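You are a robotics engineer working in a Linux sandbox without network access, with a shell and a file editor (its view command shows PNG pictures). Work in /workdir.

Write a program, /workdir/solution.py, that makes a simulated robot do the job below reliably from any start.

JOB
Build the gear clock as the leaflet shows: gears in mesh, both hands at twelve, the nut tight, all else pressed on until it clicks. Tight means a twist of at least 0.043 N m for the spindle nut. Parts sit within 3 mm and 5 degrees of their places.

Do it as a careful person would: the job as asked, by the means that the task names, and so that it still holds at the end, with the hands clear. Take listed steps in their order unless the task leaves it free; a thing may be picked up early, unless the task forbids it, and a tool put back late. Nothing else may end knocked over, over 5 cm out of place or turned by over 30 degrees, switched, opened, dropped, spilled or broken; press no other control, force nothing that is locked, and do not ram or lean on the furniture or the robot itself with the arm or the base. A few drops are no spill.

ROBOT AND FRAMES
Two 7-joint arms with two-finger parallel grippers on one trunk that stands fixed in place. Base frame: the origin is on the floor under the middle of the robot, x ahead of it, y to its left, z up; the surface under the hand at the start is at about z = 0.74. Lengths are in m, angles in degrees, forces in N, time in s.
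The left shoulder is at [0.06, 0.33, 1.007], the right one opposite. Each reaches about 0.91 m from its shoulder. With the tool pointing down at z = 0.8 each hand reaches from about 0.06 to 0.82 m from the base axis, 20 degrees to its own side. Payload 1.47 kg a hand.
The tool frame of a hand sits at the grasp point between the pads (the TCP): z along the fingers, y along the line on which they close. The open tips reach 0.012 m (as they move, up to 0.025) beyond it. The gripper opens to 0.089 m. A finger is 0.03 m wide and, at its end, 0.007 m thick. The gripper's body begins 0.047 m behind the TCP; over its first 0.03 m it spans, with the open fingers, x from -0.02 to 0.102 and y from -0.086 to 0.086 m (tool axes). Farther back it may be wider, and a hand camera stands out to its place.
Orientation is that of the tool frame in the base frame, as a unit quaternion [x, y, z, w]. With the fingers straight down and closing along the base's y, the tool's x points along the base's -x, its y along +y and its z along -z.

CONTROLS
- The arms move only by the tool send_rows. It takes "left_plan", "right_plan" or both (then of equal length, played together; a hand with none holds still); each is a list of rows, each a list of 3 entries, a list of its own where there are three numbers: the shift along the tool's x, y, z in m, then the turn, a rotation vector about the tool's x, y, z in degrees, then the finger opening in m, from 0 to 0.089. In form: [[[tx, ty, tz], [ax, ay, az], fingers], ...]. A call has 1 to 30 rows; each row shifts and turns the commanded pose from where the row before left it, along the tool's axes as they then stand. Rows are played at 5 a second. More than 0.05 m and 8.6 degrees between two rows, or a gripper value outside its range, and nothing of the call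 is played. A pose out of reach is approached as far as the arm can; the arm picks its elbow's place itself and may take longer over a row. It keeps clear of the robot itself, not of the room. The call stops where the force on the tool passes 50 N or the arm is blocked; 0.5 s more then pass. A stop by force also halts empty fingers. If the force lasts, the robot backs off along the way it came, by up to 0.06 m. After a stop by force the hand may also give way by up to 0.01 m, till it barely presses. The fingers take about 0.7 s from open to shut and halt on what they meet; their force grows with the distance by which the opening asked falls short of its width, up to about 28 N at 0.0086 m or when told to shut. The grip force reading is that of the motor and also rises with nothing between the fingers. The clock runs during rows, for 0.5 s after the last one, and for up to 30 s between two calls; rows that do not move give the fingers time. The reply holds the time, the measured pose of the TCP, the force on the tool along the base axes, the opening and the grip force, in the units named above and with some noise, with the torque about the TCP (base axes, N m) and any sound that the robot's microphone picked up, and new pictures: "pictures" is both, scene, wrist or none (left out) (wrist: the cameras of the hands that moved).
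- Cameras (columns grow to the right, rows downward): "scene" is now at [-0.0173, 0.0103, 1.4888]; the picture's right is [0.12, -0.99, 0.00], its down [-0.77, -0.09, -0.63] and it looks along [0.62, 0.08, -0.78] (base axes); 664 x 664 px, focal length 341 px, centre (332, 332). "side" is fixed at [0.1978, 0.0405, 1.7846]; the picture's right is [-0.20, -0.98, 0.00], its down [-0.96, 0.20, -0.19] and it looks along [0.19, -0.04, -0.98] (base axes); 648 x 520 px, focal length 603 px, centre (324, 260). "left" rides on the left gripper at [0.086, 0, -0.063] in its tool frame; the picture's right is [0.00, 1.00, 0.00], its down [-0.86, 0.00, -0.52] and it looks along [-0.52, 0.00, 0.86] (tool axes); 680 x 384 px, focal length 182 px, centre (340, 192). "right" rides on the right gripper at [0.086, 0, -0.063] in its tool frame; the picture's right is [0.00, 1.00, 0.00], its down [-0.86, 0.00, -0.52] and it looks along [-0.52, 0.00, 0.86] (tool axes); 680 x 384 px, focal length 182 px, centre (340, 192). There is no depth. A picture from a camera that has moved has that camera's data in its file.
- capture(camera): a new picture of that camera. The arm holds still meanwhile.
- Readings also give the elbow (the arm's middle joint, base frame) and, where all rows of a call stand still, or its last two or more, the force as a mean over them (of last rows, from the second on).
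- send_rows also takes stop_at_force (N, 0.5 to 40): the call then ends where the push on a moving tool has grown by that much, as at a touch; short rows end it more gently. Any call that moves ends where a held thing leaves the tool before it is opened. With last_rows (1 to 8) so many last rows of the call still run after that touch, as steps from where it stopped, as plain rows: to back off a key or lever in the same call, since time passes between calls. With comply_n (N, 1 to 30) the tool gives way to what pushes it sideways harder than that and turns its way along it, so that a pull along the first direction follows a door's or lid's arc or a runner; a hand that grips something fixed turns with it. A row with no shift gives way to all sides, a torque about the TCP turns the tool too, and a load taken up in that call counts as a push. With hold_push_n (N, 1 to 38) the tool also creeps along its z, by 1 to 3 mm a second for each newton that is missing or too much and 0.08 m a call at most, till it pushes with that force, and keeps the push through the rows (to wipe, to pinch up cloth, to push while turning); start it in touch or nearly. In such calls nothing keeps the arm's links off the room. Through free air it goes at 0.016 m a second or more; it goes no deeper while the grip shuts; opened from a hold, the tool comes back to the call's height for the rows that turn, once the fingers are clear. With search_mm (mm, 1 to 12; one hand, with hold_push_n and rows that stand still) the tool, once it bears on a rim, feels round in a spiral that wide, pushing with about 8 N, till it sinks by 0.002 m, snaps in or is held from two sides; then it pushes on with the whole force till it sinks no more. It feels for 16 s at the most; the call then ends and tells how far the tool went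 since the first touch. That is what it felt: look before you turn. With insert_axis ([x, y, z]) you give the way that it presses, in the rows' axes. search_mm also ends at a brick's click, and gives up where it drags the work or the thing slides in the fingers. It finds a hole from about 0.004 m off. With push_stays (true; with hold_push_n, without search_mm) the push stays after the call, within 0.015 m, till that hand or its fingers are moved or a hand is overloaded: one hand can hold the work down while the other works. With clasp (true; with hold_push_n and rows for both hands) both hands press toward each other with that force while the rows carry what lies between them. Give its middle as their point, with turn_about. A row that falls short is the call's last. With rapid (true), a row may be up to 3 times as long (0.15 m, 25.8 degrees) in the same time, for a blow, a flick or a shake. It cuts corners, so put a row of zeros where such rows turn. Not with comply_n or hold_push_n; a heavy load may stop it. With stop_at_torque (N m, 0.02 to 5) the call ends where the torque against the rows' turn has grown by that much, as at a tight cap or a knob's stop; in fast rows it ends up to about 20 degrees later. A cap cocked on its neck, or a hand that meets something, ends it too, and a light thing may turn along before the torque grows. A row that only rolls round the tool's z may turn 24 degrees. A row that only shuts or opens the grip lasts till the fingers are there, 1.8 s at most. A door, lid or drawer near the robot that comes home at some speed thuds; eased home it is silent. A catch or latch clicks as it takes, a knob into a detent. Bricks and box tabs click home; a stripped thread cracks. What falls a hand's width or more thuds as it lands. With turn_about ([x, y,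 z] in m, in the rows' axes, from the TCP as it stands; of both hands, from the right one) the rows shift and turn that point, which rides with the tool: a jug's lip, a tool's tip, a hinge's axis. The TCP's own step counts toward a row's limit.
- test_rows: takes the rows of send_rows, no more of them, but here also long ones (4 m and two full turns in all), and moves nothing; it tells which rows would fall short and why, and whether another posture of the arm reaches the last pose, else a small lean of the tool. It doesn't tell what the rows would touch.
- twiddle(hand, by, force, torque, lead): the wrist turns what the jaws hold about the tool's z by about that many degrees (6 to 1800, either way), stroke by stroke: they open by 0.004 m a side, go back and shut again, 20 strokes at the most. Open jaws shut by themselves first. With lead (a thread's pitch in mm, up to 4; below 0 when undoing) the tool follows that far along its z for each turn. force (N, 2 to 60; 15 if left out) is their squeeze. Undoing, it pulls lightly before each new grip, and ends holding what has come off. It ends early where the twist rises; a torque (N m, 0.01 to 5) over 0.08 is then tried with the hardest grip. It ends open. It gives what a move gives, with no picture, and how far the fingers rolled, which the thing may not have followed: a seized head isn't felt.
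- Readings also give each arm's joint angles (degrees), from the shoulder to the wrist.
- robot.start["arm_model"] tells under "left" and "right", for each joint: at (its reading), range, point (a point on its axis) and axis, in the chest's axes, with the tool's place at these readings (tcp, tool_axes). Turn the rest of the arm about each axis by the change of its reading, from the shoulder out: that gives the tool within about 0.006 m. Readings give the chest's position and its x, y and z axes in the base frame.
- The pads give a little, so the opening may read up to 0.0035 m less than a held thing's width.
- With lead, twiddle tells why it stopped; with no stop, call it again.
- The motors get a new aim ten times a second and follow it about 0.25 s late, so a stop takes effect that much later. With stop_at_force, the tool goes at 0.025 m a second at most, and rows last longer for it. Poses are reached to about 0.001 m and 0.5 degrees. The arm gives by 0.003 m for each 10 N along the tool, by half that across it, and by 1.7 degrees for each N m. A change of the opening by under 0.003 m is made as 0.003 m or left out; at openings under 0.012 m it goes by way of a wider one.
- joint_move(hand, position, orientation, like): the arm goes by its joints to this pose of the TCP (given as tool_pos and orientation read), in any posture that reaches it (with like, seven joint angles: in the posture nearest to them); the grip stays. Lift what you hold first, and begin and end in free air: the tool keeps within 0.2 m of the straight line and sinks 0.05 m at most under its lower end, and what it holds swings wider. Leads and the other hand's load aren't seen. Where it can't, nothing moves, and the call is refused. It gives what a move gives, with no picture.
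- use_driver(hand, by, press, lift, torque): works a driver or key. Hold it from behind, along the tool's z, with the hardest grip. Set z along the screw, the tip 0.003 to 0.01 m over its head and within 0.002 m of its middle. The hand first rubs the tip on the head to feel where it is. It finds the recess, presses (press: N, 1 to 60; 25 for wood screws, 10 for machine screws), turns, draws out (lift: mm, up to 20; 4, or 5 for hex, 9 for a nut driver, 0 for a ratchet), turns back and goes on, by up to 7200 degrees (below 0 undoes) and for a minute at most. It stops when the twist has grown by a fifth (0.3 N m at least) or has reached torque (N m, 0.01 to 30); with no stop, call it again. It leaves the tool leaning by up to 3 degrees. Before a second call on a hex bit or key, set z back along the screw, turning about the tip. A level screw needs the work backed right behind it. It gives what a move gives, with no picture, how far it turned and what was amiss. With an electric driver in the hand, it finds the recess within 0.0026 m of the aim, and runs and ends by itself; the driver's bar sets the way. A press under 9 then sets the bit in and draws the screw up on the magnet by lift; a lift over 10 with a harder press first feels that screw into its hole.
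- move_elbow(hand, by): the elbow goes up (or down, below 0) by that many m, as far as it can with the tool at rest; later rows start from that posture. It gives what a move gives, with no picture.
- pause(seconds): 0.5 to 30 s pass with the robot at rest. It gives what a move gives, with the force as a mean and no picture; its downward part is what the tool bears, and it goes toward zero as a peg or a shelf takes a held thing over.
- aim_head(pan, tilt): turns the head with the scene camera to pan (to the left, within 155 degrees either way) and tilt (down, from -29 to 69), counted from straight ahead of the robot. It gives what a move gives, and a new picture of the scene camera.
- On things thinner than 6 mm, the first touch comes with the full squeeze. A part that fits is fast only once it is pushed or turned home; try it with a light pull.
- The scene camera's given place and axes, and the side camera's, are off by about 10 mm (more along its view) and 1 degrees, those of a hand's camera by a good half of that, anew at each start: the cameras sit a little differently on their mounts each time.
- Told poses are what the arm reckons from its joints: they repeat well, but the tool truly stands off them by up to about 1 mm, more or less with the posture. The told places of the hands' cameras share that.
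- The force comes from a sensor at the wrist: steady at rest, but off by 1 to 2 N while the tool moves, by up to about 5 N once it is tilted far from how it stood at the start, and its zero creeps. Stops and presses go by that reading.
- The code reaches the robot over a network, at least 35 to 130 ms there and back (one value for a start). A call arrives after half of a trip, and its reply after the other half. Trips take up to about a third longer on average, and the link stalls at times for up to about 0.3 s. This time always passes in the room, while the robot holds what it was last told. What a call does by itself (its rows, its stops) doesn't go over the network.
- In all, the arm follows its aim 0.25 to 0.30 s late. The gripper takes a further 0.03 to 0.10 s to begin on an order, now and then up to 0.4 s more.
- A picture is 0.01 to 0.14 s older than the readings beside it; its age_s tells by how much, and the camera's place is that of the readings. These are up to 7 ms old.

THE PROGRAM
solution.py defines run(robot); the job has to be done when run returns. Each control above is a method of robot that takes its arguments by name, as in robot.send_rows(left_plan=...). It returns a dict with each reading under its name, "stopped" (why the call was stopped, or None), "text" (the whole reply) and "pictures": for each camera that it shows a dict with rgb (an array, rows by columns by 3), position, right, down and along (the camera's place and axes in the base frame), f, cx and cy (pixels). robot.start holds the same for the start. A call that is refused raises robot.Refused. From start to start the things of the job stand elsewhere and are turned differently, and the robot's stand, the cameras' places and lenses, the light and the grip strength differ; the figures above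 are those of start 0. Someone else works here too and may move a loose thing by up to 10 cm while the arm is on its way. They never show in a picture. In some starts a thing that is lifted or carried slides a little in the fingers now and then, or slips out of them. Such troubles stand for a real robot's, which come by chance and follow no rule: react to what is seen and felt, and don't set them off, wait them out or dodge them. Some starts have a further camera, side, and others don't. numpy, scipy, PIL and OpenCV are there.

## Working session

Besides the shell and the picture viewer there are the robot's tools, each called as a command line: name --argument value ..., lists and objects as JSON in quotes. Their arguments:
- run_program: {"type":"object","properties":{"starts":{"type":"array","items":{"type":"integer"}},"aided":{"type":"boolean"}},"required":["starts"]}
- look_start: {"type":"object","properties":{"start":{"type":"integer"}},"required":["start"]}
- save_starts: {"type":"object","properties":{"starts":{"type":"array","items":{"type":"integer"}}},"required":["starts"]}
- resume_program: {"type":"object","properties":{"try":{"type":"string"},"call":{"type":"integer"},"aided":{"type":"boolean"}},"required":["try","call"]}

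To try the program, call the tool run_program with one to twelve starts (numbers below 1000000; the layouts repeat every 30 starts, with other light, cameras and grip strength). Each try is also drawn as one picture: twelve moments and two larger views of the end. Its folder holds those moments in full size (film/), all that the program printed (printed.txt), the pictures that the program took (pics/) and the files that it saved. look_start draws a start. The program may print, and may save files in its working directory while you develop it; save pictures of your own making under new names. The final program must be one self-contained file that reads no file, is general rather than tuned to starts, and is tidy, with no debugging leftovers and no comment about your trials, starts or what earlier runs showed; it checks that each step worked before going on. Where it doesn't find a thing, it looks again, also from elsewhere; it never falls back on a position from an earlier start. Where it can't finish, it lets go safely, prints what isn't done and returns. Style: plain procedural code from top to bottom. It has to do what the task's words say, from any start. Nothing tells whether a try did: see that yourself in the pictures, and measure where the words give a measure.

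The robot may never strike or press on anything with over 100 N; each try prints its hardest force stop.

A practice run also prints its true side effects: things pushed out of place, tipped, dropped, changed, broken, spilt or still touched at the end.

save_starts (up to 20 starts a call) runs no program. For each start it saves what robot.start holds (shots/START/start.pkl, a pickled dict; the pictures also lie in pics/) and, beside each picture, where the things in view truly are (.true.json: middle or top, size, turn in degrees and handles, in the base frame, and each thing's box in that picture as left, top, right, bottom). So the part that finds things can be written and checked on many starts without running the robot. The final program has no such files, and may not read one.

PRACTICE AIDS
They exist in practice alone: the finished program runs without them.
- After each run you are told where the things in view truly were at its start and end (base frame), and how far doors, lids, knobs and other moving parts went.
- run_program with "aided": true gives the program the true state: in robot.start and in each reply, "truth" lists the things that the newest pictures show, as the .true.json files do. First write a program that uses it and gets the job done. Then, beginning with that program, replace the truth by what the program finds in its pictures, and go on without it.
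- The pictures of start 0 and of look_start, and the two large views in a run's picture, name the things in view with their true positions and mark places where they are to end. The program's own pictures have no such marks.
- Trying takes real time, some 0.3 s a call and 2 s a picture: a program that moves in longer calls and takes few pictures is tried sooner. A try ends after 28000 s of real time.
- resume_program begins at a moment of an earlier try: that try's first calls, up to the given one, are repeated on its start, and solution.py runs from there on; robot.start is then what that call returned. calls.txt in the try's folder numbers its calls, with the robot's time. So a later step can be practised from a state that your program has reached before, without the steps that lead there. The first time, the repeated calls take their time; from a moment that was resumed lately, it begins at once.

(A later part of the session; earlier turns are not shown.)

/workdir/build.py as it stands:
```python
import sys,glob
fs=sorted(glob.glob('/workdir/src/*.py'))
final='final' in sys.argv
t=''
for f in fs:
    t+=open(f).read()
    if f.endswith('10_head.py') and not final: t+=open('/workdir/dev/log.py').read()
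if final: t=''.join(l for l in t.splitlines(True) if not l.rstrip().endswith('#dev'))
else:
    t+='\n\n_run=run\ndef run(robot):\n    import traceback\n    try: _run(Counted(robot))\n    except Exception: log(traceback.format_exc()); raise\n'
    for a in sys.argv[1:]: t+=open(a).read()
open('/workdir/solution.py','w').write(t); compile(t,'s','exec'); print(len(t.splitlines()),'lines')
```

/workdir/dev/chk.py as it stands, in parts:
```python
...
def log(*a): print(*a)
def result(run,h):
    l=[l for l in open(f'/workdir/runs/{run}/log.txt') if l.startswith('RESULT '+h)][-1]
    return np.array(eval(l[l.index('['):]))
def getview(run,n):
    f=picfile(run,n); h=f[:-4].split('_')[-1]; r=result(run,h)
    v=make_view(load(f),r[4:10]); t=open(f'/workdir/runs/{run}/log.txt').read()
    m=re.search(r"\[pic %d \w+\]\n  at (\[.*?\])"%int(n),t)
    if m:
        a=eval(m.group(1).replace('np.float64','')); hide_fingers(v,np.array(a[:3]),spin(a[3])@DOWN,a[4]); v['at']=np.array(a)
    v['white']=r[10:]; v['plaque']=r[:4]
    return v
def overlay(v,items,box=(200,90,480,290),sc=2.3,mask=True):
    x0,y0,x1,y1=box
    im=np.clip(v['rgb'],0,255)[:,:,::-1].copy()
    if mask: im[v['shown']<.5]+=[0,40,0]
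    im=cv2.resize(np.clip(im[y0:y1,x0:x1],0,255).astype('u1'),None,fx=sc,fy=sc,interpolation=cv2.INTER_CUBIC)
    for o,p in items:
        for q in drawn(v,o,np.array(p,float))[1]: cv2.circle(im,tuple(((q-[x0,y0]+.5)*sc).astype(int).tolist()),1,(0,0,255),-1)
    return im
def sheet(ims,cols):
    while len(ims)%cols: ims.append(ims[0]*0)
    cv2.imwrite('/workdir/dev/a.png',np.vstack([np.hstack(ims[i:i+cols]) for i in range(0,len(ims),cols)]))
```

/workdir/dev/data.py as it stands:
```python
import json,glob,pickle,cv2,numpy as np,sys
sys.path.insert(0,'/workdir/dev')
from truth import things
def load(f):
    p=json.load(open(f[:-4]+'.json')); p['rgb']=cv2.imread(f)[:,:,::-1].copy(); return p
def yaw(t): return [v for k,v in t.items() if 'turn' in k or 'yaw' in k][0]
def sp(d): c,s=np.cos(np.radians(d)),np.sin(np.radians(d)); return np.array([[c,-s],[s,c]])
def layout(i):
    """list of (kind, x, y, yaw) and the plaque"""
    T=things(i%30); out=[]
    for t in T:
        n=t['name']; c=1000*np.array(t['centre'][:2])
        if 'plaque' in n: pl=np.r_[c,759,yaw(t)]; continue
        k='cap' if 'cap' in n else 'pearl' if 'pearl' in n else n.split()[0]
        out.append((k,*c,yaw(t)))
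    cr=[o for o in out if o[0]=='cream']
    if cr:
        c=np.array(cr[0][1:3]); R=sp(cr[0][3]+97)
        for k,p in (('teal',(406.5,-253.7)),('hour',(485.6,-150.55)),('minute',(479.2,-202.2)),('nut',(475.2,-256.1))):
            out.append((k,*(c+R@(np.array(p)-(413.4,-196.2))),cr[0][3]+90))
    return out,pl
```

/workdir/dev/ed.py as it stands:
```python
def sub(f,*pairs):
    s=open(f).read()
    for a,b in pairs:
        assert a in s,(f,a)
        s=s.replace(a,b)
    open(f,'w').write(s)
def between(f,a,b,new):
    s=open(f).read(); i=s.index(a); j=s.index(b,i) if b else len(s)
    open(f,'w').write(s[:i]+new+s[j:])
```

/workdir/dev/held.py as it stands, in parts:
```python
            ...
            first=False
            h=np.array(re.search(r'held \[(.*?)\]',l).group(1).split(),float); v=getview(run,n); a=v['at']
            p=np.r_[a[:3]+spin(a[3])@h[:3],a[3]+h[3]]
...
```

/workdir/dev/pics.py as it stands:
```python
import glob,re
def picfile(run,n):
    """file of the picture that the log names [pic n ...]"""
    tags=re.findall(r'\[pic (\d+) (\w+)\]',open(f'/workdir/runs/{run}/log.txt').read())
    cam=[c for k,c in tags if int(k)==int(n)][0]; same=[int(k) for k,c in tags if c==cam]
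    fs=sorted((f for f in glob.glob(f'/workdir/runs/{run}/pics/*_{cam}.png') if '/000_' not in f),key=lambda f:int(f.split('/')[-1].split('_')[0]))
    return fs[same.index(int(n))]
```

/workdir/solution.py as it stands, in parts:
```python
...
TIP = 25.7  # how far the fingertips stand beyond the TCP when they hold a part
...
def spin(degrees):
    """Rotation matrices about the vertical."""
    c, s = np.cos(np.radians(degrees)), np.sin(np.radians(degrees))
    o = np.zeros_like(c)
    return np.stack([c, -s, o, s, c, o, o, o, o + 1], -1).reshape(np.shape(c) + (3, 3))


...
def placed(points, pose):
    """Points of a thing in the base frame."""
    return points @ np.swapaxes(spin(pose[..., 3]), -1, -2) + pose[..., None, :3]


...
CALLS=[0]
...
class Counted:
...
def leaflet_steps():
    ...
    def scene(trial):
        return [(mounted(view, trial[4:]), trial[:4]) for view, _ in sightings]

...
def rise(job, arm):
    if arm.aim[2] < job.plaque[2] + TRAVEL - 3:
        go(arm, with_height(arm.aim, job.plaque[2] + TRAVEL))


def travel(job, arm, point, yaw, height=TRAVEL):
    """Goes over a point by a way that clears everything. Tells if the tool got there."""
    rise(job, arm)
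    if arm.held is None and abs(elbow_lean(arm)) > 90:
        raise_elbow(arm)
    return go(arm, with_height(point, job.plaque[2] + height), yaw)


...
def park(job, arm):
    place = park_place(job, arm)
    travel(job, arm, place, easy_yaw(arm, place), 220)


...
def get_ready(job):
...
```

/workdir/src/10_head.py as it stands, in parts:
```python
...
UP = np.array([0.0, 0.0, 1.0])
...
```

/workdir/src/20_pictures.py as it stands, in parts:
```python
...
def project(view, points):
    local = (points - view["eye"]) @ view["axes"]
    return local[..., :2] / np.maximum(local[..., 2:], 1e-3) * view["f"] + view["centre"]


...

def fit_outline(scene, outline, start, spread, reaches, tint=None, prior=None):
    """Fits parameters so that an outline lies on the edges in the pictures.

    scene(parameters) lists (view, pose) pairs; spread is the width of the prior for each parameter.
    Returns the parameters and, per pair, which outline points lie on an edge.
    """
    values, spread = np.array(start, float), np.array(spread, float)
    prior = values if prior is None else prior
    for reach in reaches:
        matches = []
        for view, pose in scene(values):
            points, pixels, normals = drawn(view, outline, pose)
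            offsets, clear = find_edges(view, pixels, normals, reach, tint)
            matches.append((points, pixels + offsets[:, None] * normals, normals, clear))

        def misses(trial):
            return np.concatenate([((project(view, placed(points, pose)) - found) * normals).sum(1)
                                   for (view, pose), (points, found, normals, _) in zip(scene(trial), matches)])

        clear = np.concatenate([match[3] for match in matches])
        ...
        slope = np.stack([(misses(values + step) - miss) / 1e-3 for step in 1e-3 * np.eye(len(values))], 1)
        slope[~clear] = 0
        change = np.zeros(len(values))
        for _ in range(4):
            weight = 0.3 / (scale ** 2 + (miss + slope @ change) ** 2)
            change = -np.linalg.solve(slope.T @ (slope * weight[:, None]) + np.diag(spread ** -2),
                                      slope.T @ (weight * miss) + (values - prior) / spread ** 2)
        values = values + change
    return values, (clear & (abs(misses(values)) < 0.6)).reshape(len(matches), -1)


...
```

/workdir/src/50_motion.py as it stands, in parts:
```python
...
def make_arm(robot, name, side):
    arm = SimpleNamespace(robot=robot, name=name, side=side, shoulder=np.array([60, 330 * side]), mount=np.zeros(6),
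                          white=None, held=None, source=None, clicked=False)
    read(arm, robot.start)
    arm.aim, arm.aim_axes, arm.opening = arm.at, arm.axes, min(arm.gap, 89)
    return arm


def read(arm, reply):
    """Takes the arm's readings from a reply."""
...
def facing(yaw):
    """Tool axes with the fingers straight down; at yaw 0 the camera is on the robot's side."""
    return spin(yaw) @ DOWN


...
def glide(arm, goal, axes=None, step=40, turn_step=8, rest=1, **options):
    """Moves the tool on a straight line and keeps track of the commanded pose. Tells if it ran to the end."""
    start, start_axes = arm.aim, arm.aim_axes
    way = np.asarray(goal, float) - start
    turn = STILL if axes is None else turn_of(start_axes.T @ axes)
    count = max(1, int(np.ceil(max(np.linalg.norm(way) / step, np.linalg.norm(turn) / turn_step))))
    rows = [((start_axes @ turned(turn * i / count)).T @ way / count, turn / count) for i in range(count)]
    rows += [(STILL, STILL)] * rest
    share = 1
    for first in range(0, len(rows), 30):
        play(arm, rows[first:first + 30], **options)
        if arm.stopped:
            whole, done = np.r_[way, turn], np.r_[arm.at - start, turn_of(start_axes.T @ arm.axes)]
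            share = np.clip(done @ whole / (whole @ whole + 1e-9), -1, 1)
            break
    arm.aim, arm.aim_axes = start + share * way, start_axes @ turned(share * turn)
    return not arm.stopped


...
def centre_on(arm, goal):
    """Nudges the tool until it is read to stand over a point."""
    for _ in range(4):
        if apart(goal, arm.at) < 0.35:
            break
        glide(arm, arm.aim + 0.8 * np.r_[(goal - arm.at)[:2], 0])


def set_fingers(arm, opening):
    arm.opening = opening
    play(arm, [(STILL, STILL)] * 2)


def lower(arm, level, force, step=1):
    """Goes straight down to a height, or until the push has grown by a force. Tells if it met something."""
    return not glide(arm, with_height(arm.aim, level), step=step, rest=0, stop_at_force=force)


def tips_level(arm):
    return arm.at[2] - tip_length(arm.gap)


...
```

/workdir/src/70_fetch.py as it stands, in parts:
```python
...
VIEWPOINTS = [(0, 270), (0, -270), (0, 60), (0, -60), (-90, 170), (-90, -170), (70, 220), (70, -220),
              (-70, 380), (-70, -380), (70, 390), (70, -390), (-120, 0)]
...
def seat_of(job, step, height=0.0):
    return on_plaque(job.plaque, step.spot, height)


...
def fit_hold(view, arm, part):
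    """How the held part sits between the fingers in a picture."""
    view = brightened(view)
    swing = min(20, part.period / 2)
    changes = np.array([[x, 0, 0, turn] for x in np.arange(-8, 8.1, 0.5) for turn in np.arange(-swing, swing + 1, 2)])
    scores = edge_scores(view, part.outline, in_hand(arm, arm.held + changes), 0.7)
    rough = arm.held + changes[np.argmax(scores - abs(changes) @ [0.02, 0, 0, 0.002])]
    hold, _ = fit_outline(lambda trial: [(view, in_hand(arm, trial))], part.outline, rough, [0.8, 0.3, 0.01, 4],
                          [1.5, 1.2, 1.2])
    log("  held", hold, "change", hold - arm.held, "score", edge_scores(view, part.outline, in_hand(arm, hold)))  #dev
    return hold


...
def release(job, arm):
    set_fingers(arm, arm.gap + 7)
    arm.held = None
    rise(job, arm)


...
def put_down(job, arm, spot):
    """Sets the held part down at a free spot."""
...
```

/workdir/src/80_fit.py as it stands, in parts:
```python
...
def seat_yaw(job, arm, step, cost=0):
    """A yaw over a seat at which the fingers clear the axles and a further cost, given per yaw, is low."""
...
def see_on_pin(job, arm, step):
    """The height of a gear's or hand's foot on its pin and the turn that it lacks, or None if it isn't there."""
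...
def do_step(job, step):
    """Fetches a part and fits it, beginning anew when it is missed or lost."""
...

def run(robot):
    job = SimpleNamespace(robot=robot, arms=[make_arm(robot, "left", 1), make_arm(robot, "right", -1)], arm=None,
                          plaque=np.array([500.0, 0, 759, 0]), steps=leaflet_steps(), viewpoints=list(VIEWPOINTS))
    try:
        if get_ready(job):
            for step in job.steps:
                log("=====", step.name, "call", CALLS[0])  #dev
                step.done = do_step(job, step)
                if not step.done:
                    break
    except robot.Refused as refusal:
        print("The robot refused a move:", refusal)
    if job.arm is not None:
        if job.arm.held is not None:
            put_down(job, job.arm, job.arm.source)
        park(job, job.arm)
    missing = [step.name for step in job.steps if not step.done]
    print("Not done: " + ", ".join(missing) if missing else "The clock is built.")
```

View /workdir/dev/a.png

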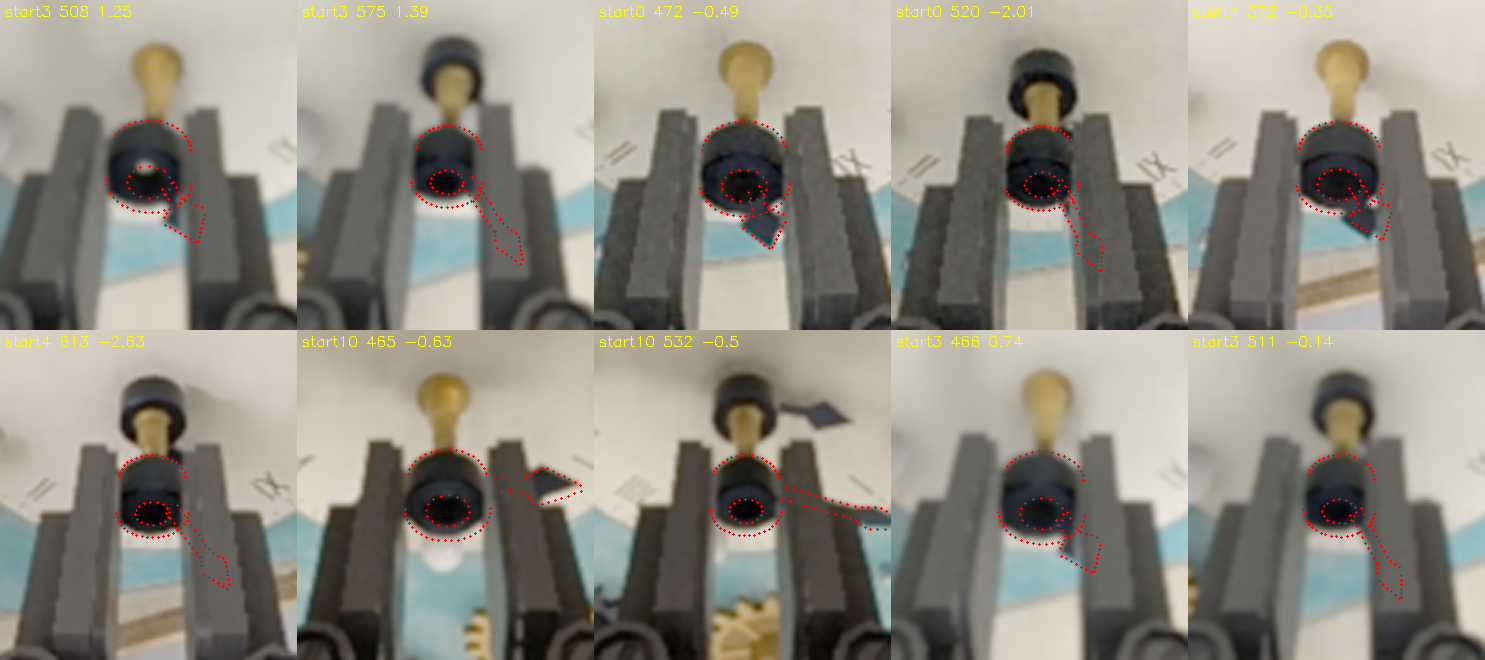

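```bash
cd /workdir/dev && cat > zoom.py <<'EOF'
exec(open('chk.py').read())
ims=[]; half=int(sys.argv[1]); sc=float(sys.argv[2]); cols=int(sys.argv[3]); dz=float(sys.argv[4])
for a in sys.argv[5:]:
    run,n=a.split(':'); v=getview(run,int(n)); c=project(v,v['at'][:3]-dz*UP).astype(int)
    w=dict(v,rgb=np.clip(90*np.log(v['rgb']+20)-270,0,255))
    im=overlay(w,[],(c[0]-half,c[1]-half,c[0]+half,c[1]+half),sc,False); cv2.putText(im,a[4:],(4,16),0,.5,(0,255,255),1); ims.append(im)
sheet(ims,cols)
EOF
python3 zoom.py 26 7 4 24 021_start3:508 020_start3:466 021_start0:472 020_start4:572 021_start3:575 020_start3:511 021_start0:520 020_start4:613
```

```text
(no output)
```

View /workdir/dev/a.png

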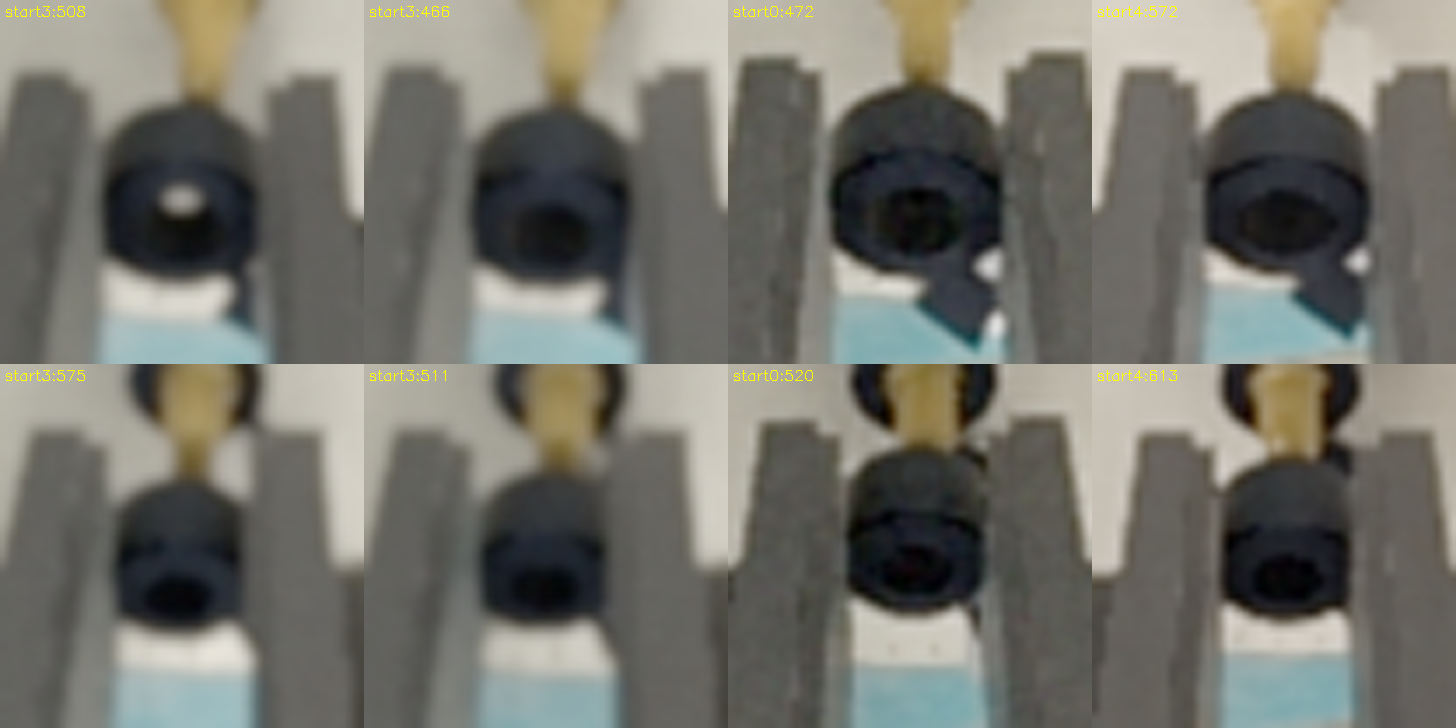

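```bash
cd /workdir && cat > dev/res.py <<'EOF'
"""res.py RUN CALL [body.py]: builds a solution.py that goes on from that call of that run."""
import sys,re,subprocess,numpy as np,os
run,call=sys.argv[1],int(sys.argv[2]); L=open(f'/workdir/runs/{run}/log.txt').read().splitlines()
res={}; plaque=None; idx=-1; arm='left'
for l in L:
    m=re.match(r'  \[pic (\d+) (\w+)',l)
    if m:
        if int(m.group(1))>call: break
        arm=m.group(2)
    if l.startswith('====='):
        if int(l.split()[-1])>call: break
        idx+=1
    if l.startswith('RESULT'): res[l.split()[1]]=eval(l[l.index('['):])
    if l.startswith('  plaque') and float(l.split()[-1])>25: plaque=[float(x) for x in re.search(r'\[(.*?)\]',l).group(1).split()]
body=open(sys.argv[3]).read() if len(sys.argv)>3 else 'def body(job):\n    build(job)\n'
open('/workdir/dev/x_res.py','w').write(f'''
{body}
def run(robot):
    import traceback
    robot=Counted(robot); CALLS[0]={call}
    job=make_job(robot); job.plaque=np.array({plaque}); res={res}
    for arm in job.arms:
        arm.mount=np.array(res[arm.name][4:10]); arm.white=np.array(res[arm.name][10:]); log("RESULT",arm.name,res[arm.name])
        if arm.name=="{arm}": job.arm=arm
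    for s in job.steps[:{idx}]: s.done=True; s.yaw=0
    job.index={idx}
    try: body(job)
    except Exception: log(traceback.format_exc()); raise
''')
os.chdir('/workdir'); subprocess.run(['python3','build.py','dev/x_res.py']); print('step',idx,arm,plaque)
EOF
cat > /tmp/e.py <<'EOF'
import sys; sys.path.insert(0,'dev')
from ed import *
between('src/80_fit.py','def run(robot):',None,'''def make_job(robot):
    return SimpleNamespace(robot=robot, arms=[make_arm(robot, "left", 1), make_arm(robot, "right", -1)], arm=None,
                           plaque=np.array([500.0, 0, 759, 0]), steps=leaflet_steps(), viewpoints=list(VIEWPOINTS))


def build(job):
    for step in job.steps:
        if step.done: continue  #dev
        log("=====", step.name, "call", CALLS[0])  #dev
        step.done = do_step(job, step)
        if not step.done:
            break


def run(robot):
    job = make_job(robot)
    try:
        if get_ready(job):
            build(job)
    except robot.Refused as refusal:
        print("The robot refused a move:", refusal)
    if job.arm is not None:
        if job.arm.held is not None:
            put_down(job, job.arm, job.arm.source)
        park(job, job.arm)
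    missing = [step.name for step in job.steps if not step.done]
    print("Not done: " + ", ".join(missing) if missing else "The clock is built.")
''')
sub('src/50_motion.py',('''    share = 1
    for first''','''    share = 1
    for first'''),
('''        if arm.stopped:
            whole, done''','''        if arm.stopped and "row's line" not in arm.stopped:
            arm.aim, arm.aim_axes = arm.at, arm.axes
            return False
        if arm.stopped:
            whole, done'''))
sub('src/20_pictures.py',
('def fit_outline(scene, outline, start, spread, reaches, tint=None, prior=None):','def fit_outline(scene, outline, start, spread, reaches, tint=None, prior=None, swell=0.001):'),
('''    scene(parameters) lists (view, pose) pairs; spread is the width of the prior for each parameter.
''','''    scene(parameters) lists (view, pose) pairs; spread is the width of the prior for each parameter, and swell that
    for the pixels by which blur makes the thing look larger or smaller.
'''),
('''    values, spread = np.array(start, float), np.array(spread, float)
    prior = values if prior is None else prior
''','''    values, spread = np.r_[start, 0.0], np.r_[spread, swell]
    prior = values if prior is None else np.r_[prior, 0.0]
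'''),
('in scene(values):','in scene(values[:-1]):'),
('''            return np.concatenate([((project(view, placed(points, pose)) - found) * normals).sum(1)
                                   for (view, pose), (points, found, normals, _) in zip(scene(trial), matches)])
''','''            return np.concatenate([((project(view, placed(points, pose)) - found) * normals).sum(1) + trial[-1]
                                   for (view, pose), (points, found, normals, _) in zip(scene(trial[:-1]), matches)])
'''),
('    return values, (clear &','    return values[:-1], (clear &'))
sub('src/70_fetch.py',('''[0.8, 0.3, 0.01, 4],
                          [1.5, 1.2, 1.2])''','''[1.5, 0.3, 0.01, 4],
                          [3, 2.5, 2, 1.5], swell=0.7)'''))
EOF
python3 /tmp/e.py; cat > dev/b1.py <<'EOF'
def body(job):
    arm=job.arm; step=job.steps[12]
    print('seen',see_on_pin(job,arm,step))
    arm.opening=0
    top=seat_of(job,step,30+TIP)
    for dy in (3.5,-3.5):
        yaw=seat_yaw(job,arm,step); p=top+spin(yaw)@[0,dy,0]
        travel(job,arm,p,yaw); lower(arm,p[2]+4,3,3); lower(arm,p[2]-8,3); print('spindle top',tips_level(arm)-job.plaque[2]); rise(job,arm)
    yaw=seat_yaw(job,arm,step); goal=seat_of(job,step,4+2.8+TIP); arm.opening=25
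    travel(job,arm,goal,yaw); lower(arm,goal[2],4,2); centre_on(arm,goal); set_fingers(arm,0); z=arm.twist
    for i in range(6):
        glide(arm,arm.aim,facing(yaw+2.5*(i+1)),rest=2); print(i,arm.twist-z,arm.gap,arm.force)
    release(job,arm)
    print('seen',see_on_pin(job,arm,step)); print(job.plaque)
EOF
python3 dev/res.py 021_start7 543 dev/b1.py
```

```text
1275 lines
step 12 left [548.7, 117.33, 758.37, 267.77]
```

resume_program --try "021_start7" --call 542

```text
start 7: the program ran to its end; ended at 804 s after 27 calls; force stops 0; side effects: none; picture: runs/022_start7/film.png
truly, at the start (base frame, m): clock plaque middle [0.551, 0.118, 0.764], turned -92.0 degrees; brass gear middle [0.468, 0.327, 0.752], turned 22.0 degrees; silver gear middle [0.466, 0.407, 0.752], turned -13.0 degrees; copper gear middle [0.548, 0.409, 0.752], turned 8.0 degrees; black gear middle [0.55, 0.327, 0.752], turned -20.0 degrees; red axle cap middle [0.45, 0.477, 0.752], turned -90.0 degrees; red axle cap middle [0.496, 0.477, 0.752], turned -90.0 degrees; red axle cap middle [0.542, 0.477, 0.752], turned -90.0 degrees; red axle cap middle [0.588, 0.477, 0.752], turned -90.0 degrees; hour pearl middle [0.452, -0.095, 0.753], turned -90.0 degrees; hour pearl middle [0.452, -0.147, 0.753], turned -90.0 degrees; hour pearl middle [0.452, -0.199, 0.753], turned -90.0 degrees; hour pearl middle [0.452, -0.251, 0.753], turned -90.0 degrees; cream rose stud middle [0.506, -0.149, 0.756], turned -90.0 degrees; pink rose stud middle [0.506, -0.265, 0.756], turned -90.0 degrees; brown rose stud middle [0.506, -0.091, 0.756], turned -90.0 degrees
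truly, at the end (base frame, m): clock plaque middle [0.551, 0.118, 0.764], turned -92.0 degrees; brass gear middle [0.587, 0.074, 0.766], turned -8.0 degrees; silver gear middle [0.572, 0.036, 0.766], turned -70.0 degrees; copper gear middle [0.534, 0.041, 0.766], turned -87.0 degrees; black gear middle [0.523, 0.076, 0.766], turned -66.0 degrees; red axle cap middle [0.534, 0.041, 0.779], turned -144.0 degrees; red axle cap middle [0.572, 0.037, 0.779], turned -141.0 degrees; red axle cap middle [0.523, 0.076, 0.779], turned -136.0 degrees; red axle cap middle [0.587, 0.074, 0.78], turned -131.0 degrees; hour pearl middle [0.559, 0.223, 0.768], turned -56.0 degrees; hour pearl middle [0.604, 0.174, 0.768], turned -65.0 degrees; hour pearl middle [0.555, 0.129, 0.768], turned -70.0 degrees; hour pearl middle [0.51, 0.178, 0.768], turned -63.0 degrees; cream rose stud middle [0.506, -0.149, 0.756], turned -90.0 degrees; pink rose stud middle [0.506, -0.265, 0.756], turned -90.0 degrees; brown rose stud middle [0.506, -0.091, 0.756], turned -90.0 degrees
seen (np.float64(4.499872617773008), np.float64(7.7990429868277715))
spindle top 30.55781931645288
spindle top 30.6578193164529
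0 0.03 16.5 [-0.1  0.4  0.3]
1 0.04 16.5 [0.  0.2 0.2]
2 0.03 16.5 [-0.4  0.2  0.2]
3 0.03 16.5 [-0.1  0.   0.1]
4 0.02 16.5 [0.  0.  0.1]
5 0.03 16.5 [-0.3  0.2  0.1]
seen (np.float64(4.499893003909506), np.float64(-7.695632532059562))
[548.9  117.1  758.17 267.78]
```

```bash
cd /workdir && ls && wc -l src/*.py && cat src/10_head.py src/15_parts.py src/20_pictures.py
```

```text
build.py
dev
pics
runs
shots
solution.py
src
start0
  117 src/10_head.py
   64 src/15_parts.py
  148 src/20_pictures.py
   62 src/30_plaque.py
  104 src/40_find.py
  150 src/50_motion.py
  125 src/60_ready.py
  170 src/70_fetch.py
  286 src/80_fit.py
 1226 total
"""Builds the gear clock. Lengths are in mm and angles in degrees; a pose is x, y, z and the turn about the vertical."""
from types import SimpleNamespace

import cv2
import numpy as np
from scipy.optimize import least_squares
from scipy.spatial.transform import Rotation

UP = np.array([0.0, 0.0, 1.0])
DOWN = np.diag([-1.0, 1.0, -1.0])
STILL = np.zeros(3)
TIP = 25.7  # how far the fingertips stand beyond the TCP when they hold a part
GRIP_SHIFT = 0.6  # how far to the side of the TCP the squeezing fingers hold a part
TRAVEL = 75  # height of the TCP over the plaque at which a held part clears everything
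REACH = 690  # horizontal distance from its shoulder up to which a hand works well


# Geometry

def spin(degrees):
    """Rotation matrices about the vertical."""
    c, s = np.cos(np.radians(degrees)), np.sin(np.radians(degrees))
    o = np.zeros_like(c)
    return np.stack([c, -s, o, s, c, o, o, o, o + 1], -1).reshape(np.shape(c) + (3, 3))


def turned(rotvec):
    return Rotation.from_rotvec(rotvec, degrees=True).as_matrix()


def turn_of(matrix):
    return Rotation.from_matrix(matrix).as_rotvec(degrees=True)


def unit(v):
    return v / (np.linalg.norm(v, axis=-1, keepdims=True) + 1e-12)


def bearing(v):
    return np.degrees(np.arctan2(v[1], v[0]))


def wrapped(angle, period=360):
    return (angle + period / 2) % period - period / 2


def apart(a, b):
    """The horizontal distance between points."""
    return np.linalg.norm(np.asarray(a)[..., :2] - np.asarray(b)[..., :2], axis=-1)


def with_height(point, height):
    return np.r_[point[:2], height]


def placed(points, pose):
    """Points of a thing in the base frame."""
    return points @ np.swapaxes(spin(pose[..., 3]), -1, -2) + pose[..., None, :3]


def on_plaque(plaque, spot, height=0.0):
    return plaque[:3] + spin(plaque[3]) @ [spot[0], spot[1], height]


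# Outlines of the things

def wall(points, normals, profile):
    """Outline of an upright wall: per point its outward normal and a rib of (inset, height) steps."""
    profile = np.array(list(profile) + [profile[-1]] * (6 - len(profile)), float)
    out = np.c_[unit(np.array(normals, float)), np.zeros(len(points))]
    foot = np.c_[points, np.zeros(len(points))]
    ribs = foot[:, None] - out[:, None] * profile[:, :1] + UP * profile[:, 1:]
    return np.concatenate([out[:, None], ribs], 1)


def ring(radius, profile, count, centre=(0, 0)):
    out = spin(np.arange(count) * 360 / count)[:, :2, 0]
    return wall(np.add(centre, radius * out), out, profile)


def edge(start, end, profile, count):
    """A straight wall whose outside lies to the right of the way from start to end."""
    way = np.subtract(end, start)
    points = start + way * (np.arange(count)[:, None] + 0.5) / count
    return wall(points, [[way[1], -way[0]]] * count, profile)


def mirrored(corners, profile, counts):
    """Walls along a chain of corners and along its mirror image in the x axis."""
    walls = []
    for (ax, ay), (bx, by), count in zip(corners, corners[1:], counts):
        walls += [edge((bx, by), (ax, ay), profile, count), edge((ax, -ay), (bx, -by), profile, count)]
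    return np.concatenate(walls)


def dome(height, depth, radius):
    angles = np.radians([0, 20, 40, 60, 80])
    return [(0, 0)] + list(zip(radius * (1 - np.cos(angles)), height - depth + depth * np.sin(angles)))


def gear_outline(teeth):
    pitch = 1.5 * teeth
    tooth = mirrored([(pitch - 3, 1.9), (pitch - 0.5, 1.9), (pitch + 2.5, 0.65)], [(0, 0), (0, 3.5)], [1, 2])
    tip = edge((pitch + 2.5, -0.6), (pitch + 2.5, 0.6), [(0, 0), (0, 3.5)], 1)
    rim = [np.concatenate([tooth, tip]) @ spin(360 * k / teeth).T for k in range(teeth)]
    return np.concatenate(rim + [ring(7.7, [(0, 12.7)], 24), ring(3.1, [(0, 12.7)], 16)])


FLAT = [(0, 0)]
WARM = np.array([1, -0.5, -0.5])
DIAL = (-58, 4)
AXLES = [(42, 38), (80.6, 23.95), (77.3, -14), (42.95, -26.55)]
PLAQUE = np.concatenate(
    [ring(59.35, [(0, 0), (0, 2.3)], 120, DIAL)] + [ring(8, [(0, 0), (0, 1.1)], 24, axle) for axle in AXLES]
    + [edge((-108, 80.45), (108, 80.45), FLAT, 70), edge((108, -80.45), (-108, -80.45), FLAT, 70),
       edge((120.55, 68), (120.55, -68), FLAT, 44), edge((-120.55, -68), (-120.55, 68), FLAT, 44)])
BARE_SPOTS = [(54, -58), (55, 64), (-103, -64), (-103, 68)]


def make_part(fit, outline, least, tone, period, width, height, radius, tips, ledge=0.0):
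    """least: likeness that it must reach in a picture; period: turn after which it looks the same;
    width: finger gap on it; tips: fingertips over its foot in a grip; ledge: height of what lies under them."""
    return SimpleNamespace(fit=fit, outline=outline, least=least, tone=np.array(tone), period=period, width=width,
                           height=height, radius=radius, tips=tips, ledge=ledge)


def gear(teeth, tone):
    return make_part("mesh", gear_outline(teeth), 0.24, tone, 360 / teeth, 15.7, 12.7, 1.5 * teeth + 2.5, 6, 3.7)


def knob(fit, radius, profile, width, tone):
    return make_part(fit, ring(radius, profile, 48), 0.33, tone, 0, width, profile[-1][1], radius, 2.5)


def clock_hand(radius, bore, blade, counts):
    hub = np.concatenate([ring(radius, [(0, 0), (0, 8.8)], 40), ring(bore, [(0, 8.8)], 16)])
    outline = np.concatenate([hub, mirrored(blade, [(0, 0), (0, 1.2)], counts)])
    return make_part("click", outline, 0.32, (-0.05, 0.2, -1.8), 360, 2 * radius, 9, radius, 2.8)


def rose(tone):
    body = ring(13.1, [(0, 0), (0, 8.5), (-1.2, 11), (-1.2, 13)], 60)
    outline = np.concatenate([body, ring(1.2, [(0, 18.3)], 8), ring(5, [(0, 19.5)], 12)])
    return make_part("click", outline, 0.2, tone, 0, 29, 21, 14.5, 6.5)


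# Tones are logarithms of red to green, blue to green and green, relative to the dial's colour.
PARTS = {
    "brass gear": gear(16, (0.15, -0.45, -0.35)),
    "silver gear": gear(11, (-0.06, 0.16, -0.25)),
    "copper gear": gear(14, (0.46, -0.25, -0.88)),
    "black gear": gear(10, (-0.05, 0.17, -1.2)),
    "cap": knob("click", 6.4, dome(12.1, 4.3, 6.4), 12.9, (0.66, 0.16, -1.15)),
    "pearl": knob("click", 6.05, dome(13.3, 4.4, 6.05), 11.7, (0.03, 0.08, -0.3)),
    "hour hand": clock_hand(8.45, 4.3, [(9, 1.25), (16, 1.25), (20, 5), (29, 0)], [4, 4, 7]),
    "minute hand": clock_hand(6.95, 3.25, [(8, 1.25), (26, 1.25), (30, 3), (39, 0)], [10, 3, 6]),
    "nut": knob("screw", 6.9, dome(14.4, 6.9, 6.9), 13.7, (0.2, -0.45, -0.55)),
    "cream rose": rose((0.06, -0.02, -0.58)),
    "pink rose": rose((0.39, 0.15, -0.95)),
    "brown rose": rose((0.38, -0.14, -1.45)),
    "teal rose": rose((-0.47, 0.11, -0.88)),
}
TRAY_DEPTH, TABLE_DEPTH, DIAL_HEIGHT = 12.7, 18.7, 2.3


def make_step(name, spot, pin, home):
    """spot: place on the plaque; pin: height of the pin there; home: height of the part's foot when it is home."""
    return SimpleNamespace(name=name, part=PARTS[name], spot=np.array(spot), pin=pin, home=home,
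                           mate=None, yaw=None, done=False)


def leaflet_steps():
    steps = [make_step(name + " gear", axle, 20.3, 1.2)
             for name, axle in zip(("brass", "silver", "copper", "black"), AXLES)]
    for before, step in zip(steps, steps[1:]):
        step.mate = before
    steps += [make_step("cap", axle, 20.3, 14.7) for axle in AXLES]
    steps += [make_step("pearl", DIAL + 47 * spin(angle)[:2, 0], 7.8, 2.3) for angle in (90, 0, -90, 180)]
    steps += [make_step(name, DIAL, 30, home) for name, home in (("hour hand", 4), ("minute hand", 13.3), ("nut", 23))]
    roses = ("cream", (-1, 64)), ("pink", (102, 56.3)), ("brown", (102, -55.8)), ("teal", (6, -61))
    return steps + [make_step(name + " rose", spot, 5.5, 0) for name, spot in roses]


# Pictures

def make_view(picture, mount=np.zeros(6)):
    u, _, v = np.linalg.svd(np.array([picture["right"], picture["down"], picture["along"]]).T)
    rgb = cv2.GaussianBlur(picture["rgb"].astype(np.float32), (0, 0), 0.5)
    view = dict(told_eye=1000 * np.array(picture["position"]), told_axes=u @ v, f=picture["f"],
                centre=np.array([picture["cx"], picture["cy"]]) - 0.5, rgb=rgb, edges=edge_field(rgb),
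                shown=np.pad(np.ones(np.subtract(rgb.shape[:2], 8), np.float32), 4))
    return mounted(view, mount)


def mounted(view, mount):
    """The view with its camera shifted and turned on its mount."""
    axes = view["told_axes"]
    return dict(view, eye=view["told_eye"] + axes @ mount[:3], axes=axes @ turned(mount[3:]))


def project(view, points):
    local = (points - view["eye"]) @ view["axes"]
    return local[..., :2] / np.maximum(local[..., 2:], 1e-3) * view["f"] + view["centre"]


def in_picture(view, pixels):
    return sample(view["shown"], pixels) > 0.5


def brightened(view):
    """The view with its shadows lifted."""
    rgb = 24 * np.sqrt(view["rgb"] + 4)
    return dict(view, rgb=rgb, edges=edge_field(rgb))


def tip_length(gap):
    """How far the fingertips stand beyond the TCP at an opening."""
    return np.interp(gap, [0, 10, 30, 40, 60, 89], [24.3, TIP, TIP, 24.2, 20.9, 11.7])


def hide_fingers(view, tool, axes, gap):
    """Marks what the fingers cover as not shown."""
    tip = tip_length(gap) + 1
    for side in (-1, 1):
        for thickness, end in ((9, tip), (16, tip - 14)):
            corners = np.array([[x, side * (gap / 2 + y), z]
                                for x in (-16, 16) for y in (-0.3, thickness) for z in (end, -45)])
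            hull = cv2.convexHull(np.round(8 * project(view, tool + corners @ axes.T)).astype(np.int32))
            cv2.fillConvexPoly(view["shown"], hull, 0, shift=3)
    return view


def sample(image, pixels):
    """Bilinear samples of an image at any array of pixel positions."""
    flat = np.clip(pixels, -9, 9999).astype(np.float32).reshape(-1, 2)
    padded = np.zeros((-(-len(flat) // 1024) * 1024, 2), np.float32)
    padded[:len(flat)] = flat
    values = cv2.remap(image, padded.reshape(-1, 1024, 2), None, cv2.INTER_LINEAR, borderMode=cv2.BORDER_REPLICATE)
    return values.reshape((-1,) + image.shape[2:])[:len(flat)].reshape(pixels.shape[:-1] + image.shape[2:])


def level_grid(centre, half, step):
    """A square of points at the height of its centre."""
    shifts = step * np.arange(-(half // step), half // step + 1)
    return centre[:3] + np.stack(np.meshgrid(shifts, shifts, [0], indexing="ij"), -1)[:, :, 0]


def drawn(view, outline, poses):
    """Of each rib the point that the camera sees against the background, its pixel and the normal there."""
    out, ribs = outline[:, 0], outline[:, 1:]
    eye = (view["eye"] - poses[..., :3])[..., None, :] @ spin(poses[..., 3])
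    sight = eye - ribs[:, 0]
    outward = (ribs * out[:, None]).sum(-1) * sight[..., 2:] - ribs[..., 2] * (out * sight).sum(-1, keepdims=True)
    points = ribs[np.arange(len(ribs)), outward.argmax(-1)]
    pixels = project(view, placed(points, poses))
    along = unit(project(view, placed(points + 0.1 * np.cross(UP, out), poses)) - pixels)
    return points, pixels, along[..., ::-1] * [-1, 1]


def find_edges(view, pixels, normals, reach, tint=None):
    """Offsets along the normals to the nearest clear edge, and which of them are clear."""
    steps = np.arange(-reach - 1, reach + 1.01, 0.25)
    colours = sample(view["rgb"], pixels[:, None] + steps[:, None] * normals[:, None])
    change = colours[:, :-4] - colours[:, 4:]
    strength = np.linalg.norm(change, axis=-1) if tint is None else change @ tint
    steps = steps[2:-2]
    best = (strength * np.exp(-0.5 * (steps / reach) ** 2))[:, 2:-2].argmax(1) + 2
    peak = strength[np.arange(len(best)), best]
    weight = np.clip(strength - 0.6 * peak[:, None], 0, None) * (abs(steps - steps[best, None]) < 1.3)
    offsets = (weight * steps).sum(1) / (weight.sum(1) + 1e-9)
    return offsets, (peak > 8) & in_picture(view, pixels)


def fit_outline(scene, outline, start, spread, reaches, tint=None, prior=None, swell=0.001):
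    """Fits parameters so that an outline lies on the edges in the pictures.

    scene(parameters) lists (view, pose) pairs; spread is the width of the prior for each parameter, and swell that
    for the pixels by which blur makes the thing look larger or smaller.
    Returns the parameters and, per pair, which outline points lie on an edge.
    """
    values, spread = np.r_[start, 0.0], np.r_[spread, swell]
    prior = values if prior is None else np.r_[prior, 0.0]
    for reach in reaches:
        matches = []
        for view, pose in scene(values[:-1]):
            points, pixels, normals = drawn(view, outline, pose)
            offsets, clear = find_edges(view, pixels, normals, reach, tint)
            matches.append((points, pixels + offsets[:, None] * normals, normals, clear))

        def misses(trial):
            return np.concatenate([((project(view, placed(points, pose)) - found) * normals).sum(1) + trial[-1]
                                   for (view, pose), (points, found, normals, _) in zip(scene(trial[:-1]), matches)])

        clear = np.concatenate([match[3] for match in matches])
        scale = max(0.35, reach / 4)
        miss = misses(values)
        slope = np.stack([(misses(values + step) - miss) / 1e-3 for step in 1e-3 * np.eye(len(values))], 1)
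        slope[~clear] = 0
        change = np.zeros(len(values))
        for _ in range(4):
            weight = 0.3 / (scale ** 2 + (miss + slope @ change) ** 2)
            change = -np.linalg.solve(slope.T @ (slope * weight[:, None]) + np.diag(spread ** -2),
                                      slope.T @ (weight * miss) + (values - prior) / spread ** 2)
        values = values + change
    return values[:-1], (clear & (abs(misses(values)) < 0.6)).reshape(len(matches), -1)


def edge_field(rgb):
    """Per pixel, the edge's direction as a doubled angle, with a length that nears 1 for strong edges."""
    gx, gy = cv2.Scharr(rgb, -1, 1, 0) / 23, cv2.Scharr(rgb, -1, 0, 1) / 23
    field = np.stack([(gx * gx - gy * gy).sum(-1), 2 * (gx * gy).sum(-1)], -1)
    strength = np.sqrt(np.linalg.norm(field, axis=-1, keepdims=True))
    return (unit(field) * strength / (strength + 12)).astype(np.float32)


def edge_scores(view, outline, poses, blur=0.3):
    """For each pose, how well the outline lies on edges of its own direction."""
    field = cv2.GaussianBlur(view["edges"], (0, 0), blur)
    _, pixels, normals = drawn(view, outline, poses)
    x, y = normals[..., 0], normals[..., 1]
    found = sample(field, pixels)
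    shown = in_picture(view, pixels)
    agreement = (found[..., 0] * (x * x - y * y) + found[..., 1] * 2 * x * y) * shown
    return agreement.sum(-1) / np.maximum(shown.sum(-1), 0.6 * len(outline))


def around(pose, reach, step, turns=(0,)):
    shifts = np.arange(-reach, reach + 1e-6, step)
    return pose + np.array([[x, y, 0, turn] for turn in turns for x in shifts for y in shifts])
```

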